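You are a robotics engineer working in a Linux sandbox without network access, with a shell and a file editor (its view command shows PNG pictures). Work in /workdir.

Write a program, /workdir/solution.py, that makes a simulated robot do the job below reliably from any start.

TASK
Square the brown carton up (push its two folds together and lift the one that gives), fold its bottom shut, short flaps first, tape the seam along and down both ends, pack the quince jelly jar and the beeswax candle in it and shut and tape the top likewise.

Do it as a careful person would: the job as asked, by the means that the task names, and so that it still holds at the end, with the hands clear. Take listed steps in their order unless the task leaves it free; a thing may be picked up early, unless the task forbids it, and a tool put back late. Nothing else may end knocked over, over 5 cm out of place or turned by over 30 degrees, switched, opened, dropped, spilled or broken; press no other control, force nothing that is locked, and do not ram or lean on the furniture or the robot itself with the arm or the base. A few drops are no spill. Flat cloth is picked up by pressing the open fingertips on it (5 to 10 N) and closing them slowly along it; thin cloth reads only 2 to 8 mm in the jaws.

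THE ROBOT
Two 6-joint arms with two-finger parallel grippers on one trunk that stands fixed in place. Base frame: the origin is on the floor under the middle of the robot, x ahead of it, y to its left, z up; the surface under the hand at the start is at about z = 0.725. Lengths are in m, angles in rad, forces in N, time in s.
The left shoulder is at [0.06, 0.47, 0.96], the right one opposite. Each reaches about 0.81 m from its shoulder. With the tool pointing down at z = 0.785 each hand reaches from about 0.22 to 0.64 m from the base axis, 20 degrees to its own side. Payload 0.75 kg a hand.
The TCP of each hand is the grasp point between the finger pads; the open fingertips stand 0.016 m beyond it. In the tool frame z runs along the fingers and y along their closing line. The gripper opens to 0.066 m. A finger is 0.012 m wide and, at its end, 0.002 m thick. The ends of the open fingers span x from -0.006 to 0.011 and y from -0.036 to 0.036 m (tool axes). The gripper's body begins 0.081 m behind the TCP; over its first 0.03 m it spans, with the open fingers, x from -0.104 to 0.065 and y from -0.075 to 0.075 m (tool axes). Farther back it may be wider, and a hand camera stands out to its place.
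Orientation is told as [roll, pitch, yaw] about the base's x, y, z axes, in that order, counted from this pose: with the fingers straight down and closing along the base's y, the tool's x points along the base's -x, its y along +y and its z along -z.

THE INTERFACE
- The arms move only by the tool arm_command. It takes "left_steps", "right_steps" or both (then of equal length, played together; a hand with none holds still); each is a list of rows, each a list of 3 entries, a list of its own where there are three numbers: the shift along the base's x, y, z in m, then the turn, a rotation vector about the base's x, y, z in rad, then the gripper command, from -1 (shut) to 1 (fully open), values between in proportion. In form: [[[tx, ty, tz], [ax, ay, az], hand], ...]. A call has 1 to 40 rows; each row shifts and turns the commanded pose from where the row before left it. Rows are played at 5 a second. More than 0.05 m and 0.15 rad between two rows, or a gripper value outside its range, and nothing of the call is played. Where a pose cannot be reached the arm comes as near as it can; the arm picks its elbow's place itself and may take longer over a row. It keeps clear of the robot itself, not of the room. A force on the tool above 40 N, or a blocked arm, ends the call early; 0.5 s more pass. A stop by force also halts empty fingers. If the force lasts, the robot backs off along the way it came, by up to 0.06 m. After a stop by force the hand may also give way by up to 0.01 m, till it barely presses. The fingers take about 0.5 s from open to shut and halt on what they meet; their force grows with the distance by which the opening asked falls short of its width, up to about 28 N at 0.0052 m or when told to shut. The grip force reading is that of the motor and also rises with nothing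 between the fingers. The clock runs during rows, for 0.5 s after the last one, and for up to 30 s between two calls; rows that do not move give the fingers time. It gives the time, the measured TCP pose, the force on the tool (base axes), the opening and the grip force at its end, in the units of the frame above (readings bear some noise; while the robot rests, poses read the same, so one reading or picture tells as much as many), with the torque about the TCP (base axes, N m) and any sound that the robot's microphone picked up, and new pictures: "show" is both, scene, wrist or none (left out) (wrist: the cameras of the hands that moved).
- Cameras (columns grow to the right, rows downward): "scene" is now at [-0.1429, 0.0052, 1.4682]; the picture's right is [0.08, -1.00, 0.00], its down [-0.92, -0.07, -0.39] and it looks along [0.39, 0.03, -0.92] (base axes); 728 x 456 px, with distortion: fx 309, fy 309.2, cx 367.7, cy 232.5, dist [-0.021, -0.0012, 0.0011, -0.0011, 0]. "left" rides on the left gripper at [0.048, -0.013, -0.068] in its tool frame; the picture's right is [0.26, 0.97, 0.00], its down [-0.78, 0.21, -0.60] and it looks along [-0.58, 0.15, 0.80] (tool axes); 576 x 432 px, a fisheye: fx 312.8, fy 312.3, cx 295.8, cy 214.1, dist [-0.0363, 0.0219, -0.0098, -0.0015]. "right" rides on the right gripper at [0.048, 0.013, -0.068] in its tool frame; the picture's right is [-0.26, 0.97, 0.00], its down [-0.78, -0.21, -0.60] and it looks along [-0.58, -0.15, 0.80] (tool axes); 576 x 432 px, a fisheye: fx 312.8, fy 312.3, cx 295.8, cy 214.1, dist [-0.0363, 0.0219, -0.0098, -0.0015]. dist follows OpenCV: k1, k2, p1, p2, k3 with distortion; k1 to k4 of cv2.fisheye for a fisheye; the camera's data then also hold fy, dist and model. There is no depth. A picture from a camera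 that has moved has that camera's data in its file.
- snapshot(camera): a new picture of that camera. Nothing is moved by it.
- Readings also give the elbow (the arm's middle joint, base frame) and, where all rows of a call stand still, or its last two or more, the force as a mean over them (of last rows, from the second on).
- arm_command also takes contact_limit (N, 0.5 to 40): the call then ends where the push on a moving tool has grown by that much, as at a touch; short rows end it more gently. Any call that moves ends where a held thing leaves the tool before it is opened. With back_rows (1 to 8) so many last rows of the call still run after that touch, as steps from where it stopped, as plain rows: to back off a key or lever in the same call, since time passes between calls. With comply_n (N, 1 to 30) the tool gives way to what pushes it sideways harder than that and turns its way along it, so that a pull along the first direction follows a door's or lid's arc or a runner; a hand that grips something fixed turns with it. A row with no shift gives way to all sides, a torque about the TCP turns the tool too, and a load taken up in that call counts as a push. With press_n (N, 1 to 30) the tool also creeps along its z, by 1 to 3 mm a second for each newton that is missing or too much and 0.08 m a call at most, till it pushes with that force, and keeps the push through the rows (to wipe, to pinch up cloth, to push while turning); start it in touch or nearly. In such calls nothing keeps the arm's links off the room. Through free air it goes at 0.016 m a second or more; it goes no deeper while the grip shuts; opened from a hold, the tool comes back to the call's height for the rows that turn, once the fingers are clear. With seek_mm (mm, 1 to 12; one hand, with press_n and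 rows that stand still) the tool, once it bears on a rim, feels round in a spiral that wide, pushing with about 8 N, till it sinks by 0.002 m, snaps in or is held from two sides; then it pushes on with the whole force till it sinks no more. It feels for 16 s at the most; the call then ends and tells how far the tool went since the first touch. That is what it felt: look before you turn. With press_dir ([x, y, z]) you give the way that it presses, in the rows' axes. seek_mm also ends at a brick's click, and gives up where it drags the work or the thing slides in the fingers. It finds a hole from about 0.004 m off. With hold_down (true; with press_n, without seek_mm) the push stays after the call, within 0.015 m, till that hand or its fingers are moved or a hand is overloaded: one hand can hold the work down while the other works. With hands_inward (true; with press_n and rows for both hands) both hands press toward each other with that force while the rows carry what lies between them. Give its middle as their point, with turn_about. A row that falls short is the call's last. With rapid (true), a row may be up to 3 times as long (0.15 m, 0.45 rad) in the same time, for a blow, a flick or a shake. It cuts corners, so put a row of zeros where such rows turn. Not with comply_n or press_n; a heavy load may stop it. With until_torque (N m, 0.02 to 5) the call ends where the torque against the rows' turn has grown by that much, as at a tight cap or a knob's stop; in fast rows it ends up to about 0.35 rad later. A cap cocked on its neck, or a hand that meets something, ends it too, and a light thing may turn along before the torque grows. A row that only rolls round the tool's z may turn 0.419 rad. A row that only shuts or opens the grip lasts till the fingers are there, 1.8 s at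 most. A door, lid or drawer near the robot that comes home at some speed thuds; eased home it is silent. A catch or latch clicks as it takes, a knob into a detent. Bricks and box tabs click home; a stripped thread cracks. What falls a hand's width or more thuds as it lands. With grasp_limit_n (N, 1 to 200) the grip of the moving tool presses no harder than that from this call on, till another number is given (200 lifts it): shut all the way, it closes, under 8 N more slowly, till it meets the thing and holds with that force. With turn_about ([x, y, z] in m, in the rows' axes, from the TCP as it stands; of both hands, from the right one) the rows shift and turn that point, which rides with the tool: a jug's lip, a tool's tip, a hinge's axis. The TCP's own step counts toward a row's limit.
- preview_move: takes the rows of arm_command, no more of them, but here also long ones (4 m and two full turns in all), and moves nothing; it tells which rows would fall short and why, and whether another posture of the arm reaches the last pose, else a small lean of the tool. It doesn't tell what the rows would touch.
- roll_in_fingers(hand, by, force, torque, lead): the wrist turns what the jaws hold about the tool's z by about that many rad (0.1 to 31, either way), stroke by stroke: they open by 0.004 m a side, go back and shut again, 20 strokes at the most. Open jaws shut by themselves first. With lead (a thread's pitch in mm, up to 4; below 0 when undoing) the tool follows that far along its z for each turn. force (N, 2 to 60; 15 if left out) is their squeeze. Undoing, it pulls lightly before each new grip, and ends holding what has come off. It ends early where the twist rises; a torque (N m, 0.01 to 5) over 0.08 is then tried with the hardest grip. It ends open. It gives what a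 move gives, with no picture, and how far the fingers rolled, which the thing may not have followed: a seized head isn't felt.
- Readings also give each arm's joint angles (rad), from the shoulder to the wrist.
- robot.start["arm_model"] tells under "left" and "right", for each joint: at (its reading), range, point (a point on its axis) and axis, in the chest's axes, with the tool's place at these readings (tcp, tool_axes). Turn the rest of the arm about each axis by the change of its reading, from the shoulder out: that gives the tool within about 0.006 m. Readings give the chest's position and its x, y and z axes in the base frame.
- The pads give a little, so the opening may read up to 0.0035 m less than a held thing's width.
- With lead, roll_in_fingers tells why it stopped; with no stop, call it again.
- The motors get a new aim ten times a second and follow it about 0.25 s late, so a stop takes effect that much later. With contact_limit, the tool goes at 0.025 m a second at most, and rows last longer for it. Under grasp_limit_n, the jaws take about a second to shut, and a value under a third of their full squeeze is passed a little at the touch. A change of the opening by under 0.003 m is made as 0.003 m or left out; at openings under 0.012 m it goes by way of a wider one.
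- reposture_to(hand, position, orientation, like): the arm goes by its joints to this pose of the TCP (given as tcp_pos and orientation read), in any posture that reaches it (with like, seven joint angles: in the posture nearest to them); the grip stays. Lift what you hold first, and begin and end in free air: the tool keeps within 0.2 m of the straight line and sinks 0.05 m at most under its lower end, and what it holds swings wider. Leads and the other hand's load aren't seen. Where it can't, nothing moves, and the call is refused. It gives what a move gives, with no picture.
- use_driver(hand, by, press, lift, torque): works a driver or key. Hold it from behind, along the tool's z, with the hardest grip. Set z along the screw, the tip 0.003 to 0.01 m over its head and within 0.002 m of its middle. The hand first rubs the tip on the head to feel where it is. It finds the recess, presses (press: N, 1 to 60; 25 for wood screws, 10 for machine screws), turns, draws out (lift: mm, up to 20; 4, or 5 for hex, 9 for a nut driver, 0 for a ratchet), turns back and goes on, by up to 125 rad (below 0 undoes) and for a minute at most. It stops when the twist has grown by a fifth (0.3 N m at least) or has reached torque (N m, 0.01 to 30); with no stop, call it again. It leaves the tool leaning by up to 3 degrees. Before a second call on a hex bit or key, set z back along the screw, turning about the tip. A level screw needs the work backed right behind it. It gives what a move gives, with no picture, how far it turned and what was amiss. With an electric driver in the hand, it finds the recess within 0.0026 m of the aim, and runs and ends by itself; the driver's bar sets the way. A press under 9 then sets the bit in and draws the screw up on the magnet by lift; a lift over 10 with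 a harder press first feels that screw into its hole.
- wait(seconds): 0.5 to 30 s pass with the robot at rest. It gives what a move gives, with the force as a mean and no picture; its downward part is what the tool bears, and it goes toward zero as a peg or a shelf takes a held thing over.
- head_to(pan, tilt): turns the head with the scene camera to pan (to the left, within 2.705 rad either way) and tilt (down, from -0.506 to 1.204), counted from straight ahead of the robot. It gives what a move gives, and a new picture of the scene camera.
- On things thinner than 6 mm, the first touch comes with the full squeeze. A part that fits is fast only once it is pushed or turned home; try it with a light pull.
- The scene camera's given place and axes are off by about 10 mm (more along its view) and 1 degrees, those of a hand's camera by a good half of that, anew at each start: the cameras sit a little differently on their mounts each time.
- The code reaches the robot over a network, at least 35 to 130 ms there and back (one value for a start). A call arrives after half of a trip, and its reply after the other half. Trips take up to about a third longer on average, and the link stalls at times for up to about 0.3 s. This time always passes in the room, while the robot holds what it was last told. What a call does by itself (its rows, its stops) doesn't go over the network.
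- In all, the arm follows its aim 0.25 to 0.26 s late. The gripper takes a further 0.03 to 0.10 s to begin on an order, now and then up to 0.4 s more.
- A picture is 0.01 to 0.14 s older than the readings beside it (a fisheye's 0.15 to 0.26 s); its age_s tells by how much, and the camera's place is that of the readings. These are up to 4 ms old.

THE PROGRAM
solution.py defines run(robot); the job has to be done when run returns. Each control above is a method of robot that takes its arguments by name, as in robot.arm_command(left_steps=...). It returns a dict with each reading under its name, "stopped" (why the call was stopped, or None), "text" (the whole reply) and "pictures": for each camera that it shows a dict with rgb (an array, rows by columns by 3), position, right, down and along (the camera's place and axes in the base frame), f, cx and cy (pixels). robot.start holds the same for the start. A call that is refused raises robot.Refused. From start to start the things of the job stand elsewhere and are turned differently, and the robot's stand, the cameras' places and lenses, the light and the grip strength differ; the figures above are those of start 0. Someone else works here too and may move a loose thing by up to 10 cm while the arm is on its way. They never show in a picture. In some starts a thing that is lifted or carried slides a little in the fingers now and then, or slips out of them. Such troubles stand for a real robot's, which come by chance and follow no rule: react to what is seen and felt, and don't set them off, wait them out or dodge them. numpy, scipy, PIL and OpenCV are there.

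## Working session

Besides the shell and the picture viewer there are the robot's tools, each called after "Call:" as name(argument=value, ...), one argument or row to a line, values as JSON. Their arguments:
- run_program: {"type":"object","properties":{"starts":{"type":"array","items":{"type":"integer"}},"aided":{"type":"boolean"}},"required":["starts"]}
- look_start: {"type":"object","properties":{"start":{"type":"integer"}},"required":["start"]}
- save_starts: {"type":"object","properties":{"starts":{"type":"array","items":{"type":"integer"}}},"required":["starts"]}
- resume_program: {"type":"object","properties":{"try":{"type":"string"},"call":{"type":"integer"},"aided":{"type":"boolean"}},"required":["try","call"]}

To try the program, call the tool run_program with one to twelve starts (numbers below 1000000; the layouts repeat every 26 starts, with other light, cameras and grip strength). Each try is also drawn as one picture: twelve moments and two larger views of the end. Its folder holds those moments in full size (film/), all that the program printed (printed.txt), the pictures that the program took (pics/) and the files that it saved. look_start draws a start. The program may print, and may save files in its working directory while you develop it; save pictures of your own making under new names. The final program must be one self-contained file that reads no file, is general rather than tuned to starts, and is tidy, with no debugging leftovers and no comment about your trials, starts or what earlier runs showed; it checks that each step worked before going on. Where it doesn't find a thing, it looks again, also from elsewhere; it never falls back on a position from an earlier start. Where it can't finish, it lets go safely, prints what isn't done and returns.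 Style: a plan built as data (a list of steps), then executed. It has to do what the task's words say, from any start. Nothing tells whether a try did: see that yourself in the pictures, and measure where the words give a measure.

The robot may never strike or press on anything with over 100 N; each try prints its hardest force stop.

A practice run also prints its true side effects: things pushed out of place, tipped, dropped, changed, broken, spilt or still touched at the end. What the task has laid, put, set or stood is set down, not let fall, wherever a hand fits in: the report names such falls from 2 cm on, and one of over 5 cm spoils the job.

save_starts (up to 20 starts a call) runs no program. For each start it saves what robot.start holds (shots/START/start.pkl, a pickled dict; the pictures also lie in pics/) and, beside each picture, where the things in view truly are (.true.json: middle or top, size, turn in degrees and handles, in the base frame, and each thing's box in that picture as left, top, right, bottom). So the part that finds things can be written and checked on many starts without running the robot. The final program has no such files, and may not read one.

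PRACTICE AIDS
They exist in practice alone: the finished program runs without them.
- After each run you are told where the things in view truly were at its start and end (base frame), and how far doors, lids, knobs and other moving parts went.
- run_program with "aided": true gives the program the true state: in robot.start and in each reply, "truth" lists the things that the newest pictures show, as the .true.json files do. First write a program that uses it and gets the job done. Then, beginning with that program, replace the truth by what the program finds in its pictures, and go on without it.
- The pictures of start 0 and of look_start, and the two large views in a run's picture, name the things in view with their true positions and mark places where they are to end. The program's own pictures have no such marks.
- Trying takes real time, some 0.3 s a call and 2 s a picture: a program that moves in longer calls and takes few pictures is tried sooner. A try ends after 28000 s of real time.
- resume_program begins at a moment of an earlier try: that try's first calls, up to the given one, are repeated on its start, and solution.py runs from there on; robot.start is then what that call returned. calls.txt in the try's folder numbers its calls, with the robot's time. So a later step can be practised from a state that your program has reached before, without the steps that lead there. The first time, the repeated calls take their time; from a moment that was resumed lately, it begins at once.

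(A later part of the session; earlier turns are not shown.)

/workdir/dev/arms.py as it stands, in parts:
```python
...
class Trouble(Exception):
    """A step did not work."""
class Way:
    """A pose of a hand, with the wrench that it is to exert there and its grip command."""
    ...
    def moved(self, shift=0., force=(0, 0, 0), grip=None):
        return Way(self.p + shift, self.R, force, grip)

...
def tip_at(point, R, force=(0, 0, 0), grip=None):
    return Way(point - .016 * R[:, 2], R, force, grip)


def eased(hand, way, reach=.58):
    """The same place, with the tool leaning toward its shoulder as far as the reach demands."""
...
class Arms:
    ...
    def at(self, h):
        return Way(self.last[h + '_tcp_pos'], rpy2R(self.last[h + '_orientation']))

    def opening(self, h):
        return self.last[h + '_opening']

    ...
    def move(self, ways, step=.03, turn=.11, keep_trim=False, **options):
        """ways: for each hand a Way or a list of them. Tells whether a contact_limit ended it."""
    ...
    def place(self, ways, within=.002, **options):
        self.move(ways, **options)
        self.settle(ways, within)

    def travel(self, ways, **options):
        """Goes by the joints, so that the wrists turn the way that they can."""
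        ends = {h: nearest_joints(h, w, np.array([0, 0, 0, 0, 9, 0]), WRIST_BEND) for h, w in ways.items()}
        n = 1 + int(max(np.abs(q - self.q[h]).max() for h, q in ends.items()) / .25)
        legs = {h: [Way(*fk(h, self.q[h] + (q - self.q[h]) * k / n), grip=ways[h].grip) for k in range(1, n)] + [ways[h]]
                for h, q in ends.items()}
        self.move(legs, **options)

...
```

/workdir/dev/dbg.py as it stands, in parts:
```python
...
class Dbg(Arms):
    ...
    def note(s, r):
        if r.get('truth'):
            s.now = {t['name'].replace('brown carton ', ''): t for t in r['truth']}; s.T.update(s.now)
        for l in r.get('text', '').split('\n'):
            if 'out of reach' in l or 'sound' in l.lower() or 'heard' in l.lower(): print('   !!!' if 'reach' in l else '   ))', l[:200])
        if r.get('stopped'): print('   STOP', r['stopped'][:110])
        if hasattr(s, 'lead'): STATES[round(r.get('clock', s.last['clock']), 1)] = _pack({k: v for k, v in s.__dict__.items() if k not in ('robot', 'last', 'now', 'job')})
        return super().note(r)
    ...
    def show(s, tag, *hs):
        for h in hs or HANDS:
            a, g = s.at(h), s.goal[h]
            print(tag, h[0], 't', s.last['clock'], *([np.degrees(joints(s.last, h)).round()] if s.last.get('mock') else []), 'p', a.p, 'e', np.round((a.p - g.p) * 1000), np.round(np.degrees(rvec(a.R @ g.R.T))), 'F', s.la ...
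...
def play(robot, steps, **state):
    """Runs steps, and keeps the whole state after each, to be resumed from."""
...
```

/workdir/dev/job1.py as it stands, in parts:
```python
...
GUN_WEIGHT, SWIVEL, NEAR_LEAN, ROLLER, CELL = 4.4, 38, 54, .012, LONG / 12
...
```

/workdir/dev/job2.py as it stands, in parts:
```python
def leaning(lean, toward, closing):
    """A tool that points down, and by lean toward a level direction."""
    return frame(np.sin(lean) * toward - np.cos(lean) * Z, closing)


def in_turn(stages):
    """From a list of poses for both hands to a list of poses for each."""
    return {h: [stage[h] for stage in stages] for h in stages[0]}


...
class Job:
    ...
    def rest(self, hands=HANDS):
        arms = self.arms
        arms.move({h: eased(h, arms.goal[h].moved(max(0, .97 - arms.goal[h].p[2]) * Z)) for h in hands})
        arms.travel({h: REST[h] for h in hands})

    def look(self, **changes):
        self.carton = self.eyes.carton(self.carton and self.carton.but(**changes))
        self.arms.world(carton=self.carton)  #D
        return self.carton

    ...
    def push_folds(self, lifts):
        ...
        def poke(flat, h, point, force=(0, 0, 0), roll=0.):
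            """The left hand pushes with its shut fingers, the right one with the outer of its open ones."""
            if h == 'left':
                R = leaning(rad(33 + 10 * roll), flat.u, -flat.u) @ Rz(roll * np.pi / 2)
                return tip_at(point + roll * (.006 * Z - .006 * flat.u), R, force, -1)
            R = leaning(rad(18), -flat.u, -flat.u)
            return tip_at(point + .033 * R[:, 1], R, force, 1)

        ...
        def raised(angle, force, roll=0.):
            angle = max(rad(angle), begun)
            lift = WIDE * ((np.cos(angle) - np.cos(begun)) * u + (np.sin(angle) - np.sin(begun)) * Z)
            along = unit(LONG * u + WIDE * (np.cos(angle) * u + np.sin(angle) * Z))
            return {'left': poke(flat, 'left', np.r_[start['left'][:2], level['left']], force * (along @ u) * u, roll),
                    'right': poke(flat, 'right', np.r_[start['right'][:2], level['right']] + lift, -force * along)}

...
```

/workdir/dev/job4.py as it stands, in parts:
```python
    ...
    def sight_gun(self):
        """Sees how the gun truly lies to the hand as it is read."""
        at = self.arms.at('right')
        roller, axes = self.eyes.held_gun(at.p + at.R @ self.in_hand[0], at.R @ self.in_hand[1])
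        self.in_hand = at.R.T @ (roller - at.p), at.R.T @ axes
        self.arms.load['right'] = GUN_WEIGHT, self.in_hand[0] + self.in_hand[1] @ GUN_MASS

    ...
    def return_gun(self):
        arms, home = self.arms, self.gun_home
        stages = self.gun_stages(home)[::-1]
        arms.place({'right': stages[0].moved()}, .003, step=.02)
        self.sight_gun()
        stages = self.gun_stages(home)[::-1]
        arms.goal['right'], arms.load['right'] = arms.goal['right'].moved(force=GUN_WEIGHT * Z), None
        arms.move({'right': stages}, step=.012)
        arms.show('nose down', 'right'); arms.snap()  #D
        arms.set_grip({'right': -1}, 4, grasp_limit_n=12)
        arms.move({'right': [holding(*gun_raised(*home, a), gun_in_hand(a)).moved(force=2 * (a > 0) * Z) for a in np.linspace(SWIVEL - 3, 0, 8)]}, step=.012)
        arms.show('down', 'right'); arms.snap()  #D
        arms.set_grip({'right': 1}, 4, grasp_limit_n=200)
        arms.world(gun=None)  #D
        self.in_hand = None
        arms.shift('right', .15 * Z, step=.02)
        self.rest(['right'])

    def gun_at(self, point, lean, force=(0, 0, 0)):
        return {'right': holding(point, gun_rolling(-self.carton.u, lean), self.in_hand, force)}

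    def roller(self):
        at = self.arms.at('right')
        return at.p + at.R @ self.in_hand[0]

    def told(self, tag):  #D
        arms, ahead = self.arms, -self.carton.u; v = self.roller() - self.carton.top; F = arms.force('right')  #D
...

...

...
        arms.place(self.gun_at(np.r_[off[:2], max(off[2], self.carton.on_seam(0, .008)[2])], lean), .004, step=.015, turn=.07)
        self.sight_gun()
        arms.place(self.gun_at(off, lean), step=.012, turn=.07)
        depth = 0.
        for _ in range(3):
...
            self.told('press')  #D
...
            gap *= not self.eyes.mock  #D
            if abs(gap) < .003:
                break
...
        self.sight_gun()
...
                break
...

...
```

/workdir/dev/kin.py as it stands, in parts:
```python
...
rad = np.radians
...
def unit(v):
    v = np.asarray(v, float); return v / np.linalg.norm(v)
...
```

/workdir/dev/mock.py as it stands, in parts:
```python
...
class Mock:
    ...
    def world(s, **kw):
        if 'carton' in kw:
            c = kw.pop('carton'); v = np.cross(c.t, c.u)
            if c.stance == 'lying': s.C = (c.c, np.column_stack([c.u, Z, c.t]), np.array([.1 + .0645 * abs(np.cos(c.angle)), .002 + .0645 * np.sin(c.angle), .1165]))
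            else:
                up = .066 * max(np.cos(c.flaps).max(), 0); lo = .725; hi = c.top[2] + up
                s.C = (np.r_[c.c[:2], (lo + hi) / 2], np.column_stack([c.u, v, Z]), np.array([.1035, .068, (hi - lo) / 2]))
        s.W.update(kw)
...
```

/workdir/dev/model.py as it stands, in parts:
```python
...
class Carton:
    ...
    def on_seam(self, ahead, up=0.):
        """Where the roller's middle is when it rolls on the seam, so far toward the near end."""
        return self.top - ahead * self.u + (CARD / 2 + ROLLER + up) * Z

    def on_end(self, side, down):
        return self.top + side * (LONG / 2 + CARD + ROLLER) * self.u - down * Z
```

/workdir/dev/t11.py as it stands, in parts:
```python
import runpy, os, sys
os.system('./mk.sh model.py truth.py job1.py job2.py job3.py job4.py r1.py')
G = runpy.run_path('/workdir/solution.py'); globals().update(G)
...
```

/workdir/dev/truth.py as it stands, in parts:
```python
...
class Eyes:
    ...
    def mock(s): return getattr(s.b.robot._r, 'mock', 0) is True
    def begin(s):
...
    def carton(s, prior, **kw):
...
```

View /workdir/v/a.png

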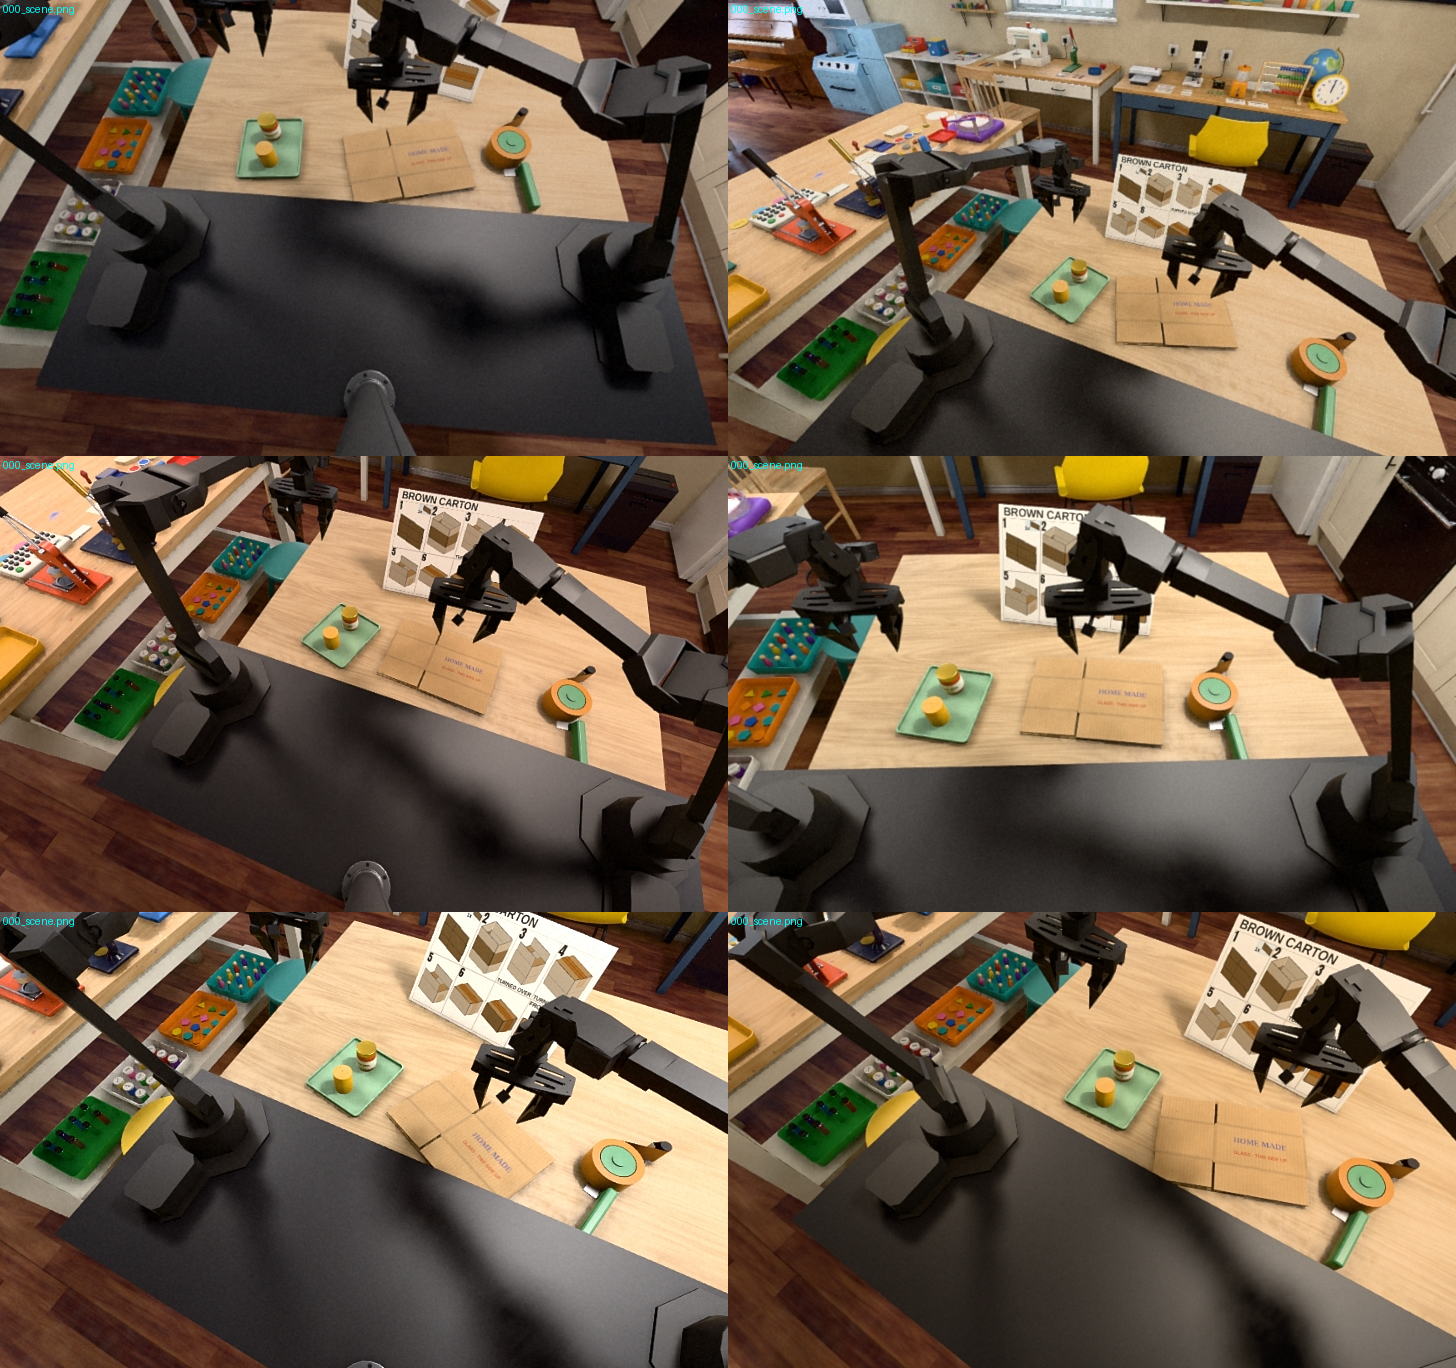

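```bash
cd /workdir/dev; cp job4.py old/job4_a.py; python3 - <<'E'
s=open('job4.py').read()
i=s.index('    def told(self, tag):')
s=s[:i]+'''    def told(self, tag):  #D
        arms, ahead = self.arms, -self.carton.u; v = self.roller() - self.carton.top; F = arms.force('right')  #D
        print(tag, '%4.0f %3.0f %4.0f' % (v @ ahead * 1e3, v @ np.cross(Z, ahead) * 1e3, v[2] * 1e3), 'F %.0f %.0f' % (F @ ahead, F[2]), 'op', arms.opening('right'), ''.join(s[0] for s in arms.sounds))  #D

    def roll(self, start, end, into, lean, force, enough=99):
        """Presses the roller on at start, rolls it to end or till enough pieces have been heard to stick, and lifts it.
        Tells how many have stuck since the strip last parted."""
        arms, off, along, heard = self.arms, start - .014 * into, unit(end - start), len(self.arms.sounds)

        def stuck():
            return ' '.join(arms.sounds[heard:]).split('snap')[-1].count('rip')
        arms.place(self.gun_at(np.r_[off[:2], max(off[2], self.carton.on_seam(0, .008)[2])], lean), .004, step=.015, turn=.07)
        self.sight_gun()
        arms.place(self.gun_at(off, lean), step=.012, turn=.07)
        depth = 0.
        for _ in range(3):
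            arms.move(self.gun_at(start + depth * into, lean, force * into), step=.004)
            self.told('press')  #D
            gap = np.clip((self.roller() - start) @ into - depth, -.01, .01)
            gap *= not self.eyes.mock  #D
            if abs(gap) < .003:
                break
            depth += .8 * gap
        before = self.roller()
        self.sight_gun()
        depth += (self.roller() - before) @ into
        aim = (self.roller() - start) @ along
        while stuck() < enough and aim < (end - start) @ along + .009:
            left = (end - self.roller()) @ along
            if left < .002:
                break
            aim += np.clip(left, .004, .008 if enough < 9 else .016)
            arms.move(self.gun_at(start + aim * along + depth * into, lean, force * into), step=.003, turn=.03)
            if self.eyes.mock and len(arms.sounds) - heard < 1 + aim / CELL: arms.sounds += ['rip']  #D
        self.told('rolled')  #D
        last = start + (self.roller() - start) @ along * along + depth * into
        arms.move(in_turn([self.gun_at(last - up * into, lean) for up in (0, .016)]), step=.006)
        return stuck()

    def lay(self, pieces, start, end, into, lean, enough=99):
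        """Rolls till at least so many pieces stick in one pass: if need be again, harder, and from a little elsewhere."""
        along = unit(end - start)
        for force, back, aside in ((7, 0, 0), (9, .007, 0), (9, -.005, .008), (9, .007, -.008), (9, 0, .015), (9, 0, -.015)):
            shift = aside * self.carton.d
            if self.roll(start + shift - back * along, end + shift, into, lean, force, enough) >= pieces:
                return
        raise Trouble('the tape would not stick')

    def tape_far_end(self):
        arms, box = self.arms, self.carton
        arms.world(box=(box.top - .085 * Z, np.column_stack([box.u, box.d, Z]), np.array([.1035, .068, .085])))  #D
        arms.move(self.gun_at(box.on_seam(-.15) - .1 * box.d, -8), step=.02)
        self.lay(3, box.on_end(1, .039), box.on_end(1, .004), -box.u, -8)
        arms.move(self.gun_at(box.on_seam(-.128, .014), -8), step=.01)
        arms.sounds.clear()

    def tape_seam(self):
        """Once the first pieces keep the flaps down, the left hand makes way."""
        arms, box = self.arms, self.carton
        self.lay(3, box.on_seam(-.093), box.on_seam(-.042), -Z, 13)
        hand = arms.at('left')
        arms.move({'left': [hand, hand.moved(.02 * Z), hand.moved(.05 * Z - .06 * box.u + .14 * box.d)]}, step=.008)
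        arms.travel({'left': Way([.34, .24, 1.], self.beside_seam(0)['left'].R, grip=0)})
        self.lay(6, box.on_seam(-.05), box.on_seam(.058), -Z, 15)
        self.lay(3, box.on_seam(.05), box.on_seam(.094), -Z, NEAR_LEAN)

    def beside_seam(self, back, force=0.):
        box = self.carton
        R = leaning(rad(42), -box.d, box.u)
        return {'left': eased('left', tip_at(box.top + .015 * box.u + .042 * box.d + .002 * Z - back * R[:, 2], R, -force * Z, 0))}

    def tape_near_end(self):
        """The left hand keeps the carton in its place. At the end the gun is drawn off, which cuts the strip."""
        arms, box = self.arms, self.carton
        arms.place(self.beside_seam(.04), .004)
        arms.move(in_turn([self.beside_seam(.004), self.beside_seam(0, 12)]), step=.006)
        arms.show('held', 'left')  #D
        self.lay(2, box.on_end(-1, .005), box.on_end(-1, .044), box.u, NEAR_LEAN, 3)
        print('whole', 'snap' not in arms.sounds)  #D
        arms.move(in_turn([self.gun_at(box.on_end(-1, down) - out * box.u, lean) for out, down, lean in ((.025, .04, 40), (.05, .03, 30), (.055, -.035, 22))]), step=.008, turn=.06)
        arms.move(self.gun_at(box.on_seam(.14, .02) - .13 * box.d, 10), step=.015)
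        if self.eyes.mock: arms.sounds += ['snap']  #D
        if arms.sounds[-1] != 'snap':
            raise Trouble('the tape was not cut')
        arms.move(in_turn([self.beside_seam(0), self.beside_seam(.06)]), step=.008)
        self.rest(['left'])
        self.look(taped=True)
'''
open('job4.py','w').write(s)
s=open('truth.py').read()
s=s.replace("    def begin(s): s.b.note(s.b.robot.head_to(pan=0., tilt=.95))","""    def begin(s):
        for pan, tilt in ((.6, 1.2), (-.6, 1.2), (0., 1.2), (0., .95)): s.b.note(s.b.robot.head_to(pan=pan, tilt=tilt))""")
open('truth.py','w').write(s)
E
cat > r1.py <<'E'
TAPE = ['fold_short', 'fold_long', 'hold_shut', 'take_gun', 'tape_far_end', 'tape_seam', 'tape_near_end', 'return_gun']
def run(robot):
    play(robot, ['begin', 'square', ('stand', 'inverted')] + TAPE + ['straighten', 'lay_down', ('stand', 'upright'), ('pack', 'quince jelly jar', 1), ('pack', 'beeswax candle', -1), 'rest'] + TAPE + ['rest', 'look'])
E
./mk.sh model.py truth.py job1.py job2.py job3.py job4.py job5.py r1.py;  NEAR=.012 python3 mock.py ../shots/0 2>&1 | grep -E '##|!!!|STEP|Error|Trouble|line'; grep -n "inverted\|'stand'" t1[0-2].py | head
```

```text
==== STEP begin t 0.0
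==== STEP square t 4.8
==== STEP stand inverted t 48.9
   ## near stand:650 {'left-board': 0.004, 'right-board': 0.005}
   ## near stand:651 {'left-board': 0.002, 'right-board': 0.002}
   ## near stand:651 {'left-board': 0.012, 'right-board': 0.012}
   ## near set_grip:224 {'left-board': 0.012, 'right-board': 0.012}
==== STEP fold_short t 82.0
   ## near rest:510 {'left-travel': 0.008}
==== STEP fold_long t 108.5
==== STEP hold_shut t 134.1
==== STEP take_gun t 151.8
==== STEP tape_far_end t 176.3
   ## near roll:823 {'gun-box': 0.01}
   ## near roll:823 {'gun-box': 0.0}
   ## near roll:839 {'gun-box': 0.011}
   ## near roll:823 {'gun-box': 0.001}
   ## near roll:839 {'gun-box': 0.011}
   ## near roll:823 {'gun-box': 0.01}
   ## near roll:823 {'gun-box': 0.008}
  File "/workdir/dev/mock.py", line 85, in <module>
  File "/workdir/solution.py", line 982, in run
  File "/workdir/solution.py", line 966, in run
  File "/workdir/solution.py", line 307, in play
  File "/workdir/solution.py", line 859, in tape_far_end
  File "/workdir/solution.py", line 853, in lay
    raise Trouble('the tape would not stick')
<run_path>.Trouble: the tape would not stick
t10.py:26:GP=gun_pts(); box=Carton('inverted',.41,-.05,rad(-33))
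t11.py:6:for stance in ('inverted', 'upright'):
t12.py:5:    A = Ry(angle); middle = np.array([x, 0, TABLE + HEIGHT['inverted'] * np.cos(angle) + (WIDE + CARD) / 2 * np.sin(angle) + lift])
```

```bash
cd /workdir/dev; sed -i "s/            if self.eyes.mock and len(arms.sounds) - heard < 1 + aim \/ CELL: arms.sounds += \['rip'\]  #D/            if self.eyes.mock: arms.sounds += ['rip'] * (1 + (enough > 9))  #D/" job4.py
./mk.sh model.py truth.py job1.py job2.py job3.py job4.py job5.py r1.py;  NEAR=.012 python3 mock.py ../shots/0 2>&1 | grep -E '##|!!!|STEP|Error|Trouble|line' | tail -42; for n in 2 4 7 9; do echo $n; NEAR=-.1 python3 mock.py ../shots/$n 2>&1 | grep -E '!!!|Error|Trouble'; done
```

```text
==== STEP begin t 0.0
==== STEP square t 4.8
==== STEP stand inverted t 48.9
   ## near stand:650 {'left-board': 0.004, 'right-board': 0.005}
   ## near stand:651 {'left-board': 0.002, 'right-board': 0.002}
   ## near stand:651 {'left-board': 0.012, 'right-board': 0.012}
   ## near set_grip:224 {'left-board': 0.012, 'right-board': 0.012}
==== STEP fold_short t 82.0
   ## near rest:510 {'left-travel': 0.008}
==== STEP fold_long t 108.5
==== STEP hold_shut t 134.1
==== STEP take_gun t 151.8
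==== STEP tape_far_end t 176.3
   ## near roll:823 {'gun-box': 0.01}
   ## near roll:823 {'gun-box': 0.0}
   ## near roll:839 {'gun-box': 0.011}
   ## near roll:823 {'gun-box': 0.001}
   ## near roll:839 {'gun-box': 0.011}
   ## near roll:823 {'gun-box': 0.01}
   ## near roll:823 {'gun-box': 0.008}
  File "/workdir/dev/mock.py", line 85, in <module>
  File "/workdir/solution.py", line 982, in run
  File "/workdir/solution.py", line 966, in run
  File "/workdir/solution.py", line 307, in play
  File "/workdir/solution.py", line 859, in tape_far_end
  File "/workdir/solution.py", line 853, in lay
    raise Trouble('the tape would not stick')
<run_path>.Trouble: the tape would not stick
2
    raise Trouble('the tape would not stick')
<run_path>.Trouble: the tape would not stick
4
    raise Trouble(f'the {hand} hand cannot reach {np.round(way.p, 3)}')
<run_path>.Trouble: the right hand cannot reach [0.464 0.044 0.877]
7
    raise Trouble('the tape would not stick')
<run_path>.Trouble: the tape would not stick
9
    raise Trouble('the tape would not stick')
<run_path>.Trouble: the tape would not stick
```

```bash
cd /workdir/dev; sed -i "/if self.eyes.mock: arms.sounds += \['rip'\] \* (1/d; s/        self.told('rolled')  #D/        self.told('rolled'); arms.sounds += ['rip'] * 9 * self.eyes.mock  #D/" job4.py
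./mk.sh model.py truth.py job1.py job2.py job3.py job4.py job5.py r1.py;  NEAR=.012 python3 mock.py ../shots/0 2>&1 | grep -E '##|!!!|STEP|Error|Trouble|line' | tail -n +12; NEAR=-.1 python3 mock.py ../shots/4 2>&1 | tail -22 | grep -v '\^\^'; for n in $(seq 1 25); do echo -n "$n "; NEAR=-.1 python3 mock.py ../shots/$n 2>&1 | grep -E '!!!|Error|>.Trouble'; done
```

```text
==== STEP take_gun t 151.8
==== STEP tape_far_end t 176.3
   ## near roll:823 {'gun-box': 0.01}
==== STEP tape_seam t 191.3
   ## near tape_seam:867 {'left-box': -0.027}
   ## near roll:823 {'gun-box': 0.007}
==== STEP tape_near_end t 241.4
   ## near tape_near_end:881 {'left-box': 0.007}
   ## near roll:839 {'gun-box': 0.007}
   ## near roll:839 {'gun-box': 0.002}
   ## near roll:839 {'gun-box': 0.002}
   ## near roll:839 {'gun-box': 0.002}
   ## near roll:839 {'gun-box': 0.002}
   ## near tape_near_end:890 {'left-box': 0.01}
==== STEP return_gun t 277.5
   ## near return_gun:789 {'gun-table': 0.0}
   ## near set_grip:224 {'gun-table': 0.001}
   ## near return_gun:792 {'right-board': 0.01, 'gun-table': -0.135}
   ## near set_grip:224 {'right-board': 0.01, 'gun-table': -0.135}
==== STEP straighten t 305.8
   ## near clasp:911 {'left-box': 0.006, 'right-box': 0.001}
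   ## near clasp:917 {'right-box': -0.014}
   ## near clasp:919 {'right-box': -0.0}
==== STEP lay_down t 328.3
   ## near clasp:910 {'left-box': 0.002, 'right-box': -0.034}
   ## near clasp:911 {'left-box': -0.005, 'right-box': -0.039}
   ## near clasp:913 {'left-box': 0.002, 'right-box': -0.018}
   ## near clasp:915 {'right-box': -0.023}
   ## near clasp:917 {'left-box': -0.0, 'right-box': -0.038}
   ## near clasp:919 {'right-box': -0.024}
==== STEP stand upright t 353.4
   ## near hover:521 {'right-box': 0.0}
   ## near stand:650 {'right-board': 0.011, 'right-box': -0.012}
   ## near stand:650 {'right-box': -0.016}
   ## near stand:650 {'right-box': -0.016}
   ## near stand:651 {'left-box': -0.003, 'right-board': 0.012, 'right-box': -0.037}
   ## near stand:651 {'left-box': 0.001, 'right-box': -0.034}
   ## near set_grip:224 {'right-box': -0.018}
   ## near stand:663 {'right-box': -0.017}
   ## near stand:666 {'right-box': 0.009}
   ## near set_grip:224 {'right-box': 0.009}
==== STEP pack quince jelly jar 1 t 382.9
   ## near pack:957 {'left-box': -0.04}
   ## near pack:957 {'left-box': -0.031}
   ## near pack:957 {'left-box': -0.032}
   ## near touch:217 {'left-box': -0.056}
   ## near set_grip:224 {'left-box': -0.059}
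   ## near pack:961 {'left-box': -0.049}
==== STEP pack beeswax candle -1 t 407.7
   ## near pack:957 {'left-box': -0.026}
   ## near pack:957 {'left-box': -0.024}
   ## near pack:957 {'left-box': -0.022}
   ## near touch:217 {'left-box': -0.042}
   ## near set_grip:224 {'left-box': -0.042}
   ## near pack:961 {'left-box': -0.024}
==== STEP rest t 437.5
==== STEP fold_short t 444.9
   ## near fold_short:687 {'left-box': -0.018, 'right-box': -0.044}
   ## near set_grip:224 {'left-box': -0.009, 'right-box': -0.034}
   ## near set_grip:224 {'left-box': -0.005, 'right-box': -0.027}
   ## near set_grip:224 {'left-box': -0.0, 'right-box': -0.024}
   ## near fold_short:695 {'left-box': -0.043, 'right-box': -0.041}
   ## near set_grip:224 {'left-box': -0.059, 'right-box': -0.037}
   ## near fold_short:698 {'left-box': -0.047, 'right-box': -0.033}
==== STEP fold_long t 471.8
   ## near fold_long:717 {'left-box': 0.004, 'right-box': -0.018}
   ## near fold_long:719 {'right-box': -0.027}
   ## near fold_long:721 {'left-box': -0.033, 'right-box': -0.027}
   ## near fold_long:725 {'left-box': -0.033, 'right-box': -0.021}
==== STEP hold_shut t 497.1
   ## near hold_shut:736 {'left-box': -0.01}
   ## near hold_shut:736 {'left-box': 0.005}
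   ## near hold_shut:736 {'left-box': 0.0}
   ## near hold_shut:737 {'left-box': -0.038}
   ## near hold_shut:738 {'left-board': -0.002, 'left-box': -0.048}
==== STEP take_gun t 514.8
==== STEP tape_far_end t 539.3
   ## near roll:823 {'gun-box': 0.01}
==== STEP tape_seam t 554.4
   ## near tape_seam:867 {'left-board': -0.006, 'left-box': -0.021}
   ## near roll:823 {'gun-box': 0.007}
==== STEP tape_near_end t 604.7
   ## near tape_near_end:881 {'left-box': 0.009}
   ## near roll:839 {'gun-box': 0.012}
   ## near roll:839 {'gun-box': 0.004}
   ## near roll:839 {'gun-box': 0.001}
   ## near roll:839 {'gun-box': 0.001}
   ## near roll:839 {'gun-box': 0.001}
   ## near roll:839 {'gun-box': 0.001}
   ## near tape_near_end:890 {'left-box': 0.009}
==== STEP return_gun t 640.5
   ## near return_gun:789 {'gun-table': 0.0}
   ## near set_grip:224 {'gun-table': 0.001}
   ## near return_gun:792 {'right-board': 0.01, 'gun-table': -0.135}
   ## near set_grip:224 {'right-board': 0.01, 'gun-table': -0.135}
==== STEP rest t 668.6
==== STEP look t 670.0
    runpy.run_path('/workdir/solution.py')['run'](Mock(sys.argv[1], int(sys.argv[2]) if len(sys.argv) > 2 else None))
  File "/workdir/solution.py", line 981, in run
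    try: _run(L)
  File "/workdir/solution.py", line 965, in run
    play(robot, ['begin', 'square', ('stand', 'inverted')] + TAPE + ['straighten', 'lay_down', ('stand', 'upright'), ('pack', 'quince jelly jar', 1), ('pack', 'beeswax candle', -1), 'rest'] + TAPE + ['rest', 'look'])
  File "/workdir/solution.py", line 307, in play
    getattr(j, name)(*args)
  File "/workdir/solution.py", line 616, in square
    self.push_folds({'left': left, 'right': right})
  File "/workdir/solution.py", line 600, in push_folds
    arms.move(in_turn([raised(a, 5, 1) for a in (108, 115)]), step=.008)
  File "/workdir/solution.py", line 169, in move
    q = nearest_joints(h, way, q)
  File "/workdir/solution.py", line 95, in nearest_joints
    raise Trouble(f'the {hand} hand cannot reach {np.round(way.p, 3)}')
<run_path>.Trouble: the right hand cannot reach [0.464 0.044 0.877]
1 2 3 4 <run_path>.Trouble: the right hand cannot reach [0.464 0.044 0.877]
5 6 7 8 9 10 11 12 13 14 15 16 17 18 19 20 21 22 23 24 25 
```

```bash
cd /workdir/dev; python3 - <<'E'
s=open('job2.py').read()
s=s.replace("""'right': poke(flat, 'right', np.r_[start['right'][:2], level['right']] + lift, -force * along)}""","""'right': eased('right', poke(flat, 'right', np.r_[start['right'][:2], level['right']] + lift, -force * along), .592)}""")
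open('job2.py','w').write(s)
s=open('job4.py').read()
s=s.replace("        arms.world(gun=None)  #D","        arms.world(gun=None, box=None)  #D")
open('job4.py','w').write(s)
E
./mk.sh model.py truth.py job1.py job2.py job3.py job4.py job5.py r1.py; NEAR=-.1 python3 mock.py ../shots/4 2>&1 | grep -E '!!!|Error|>.Trouble'; nproc; free -g | head -2
```

```text
2
               total        used        free      shared  buff/cache   available
Mem:               3           0           3           0           0           3
```

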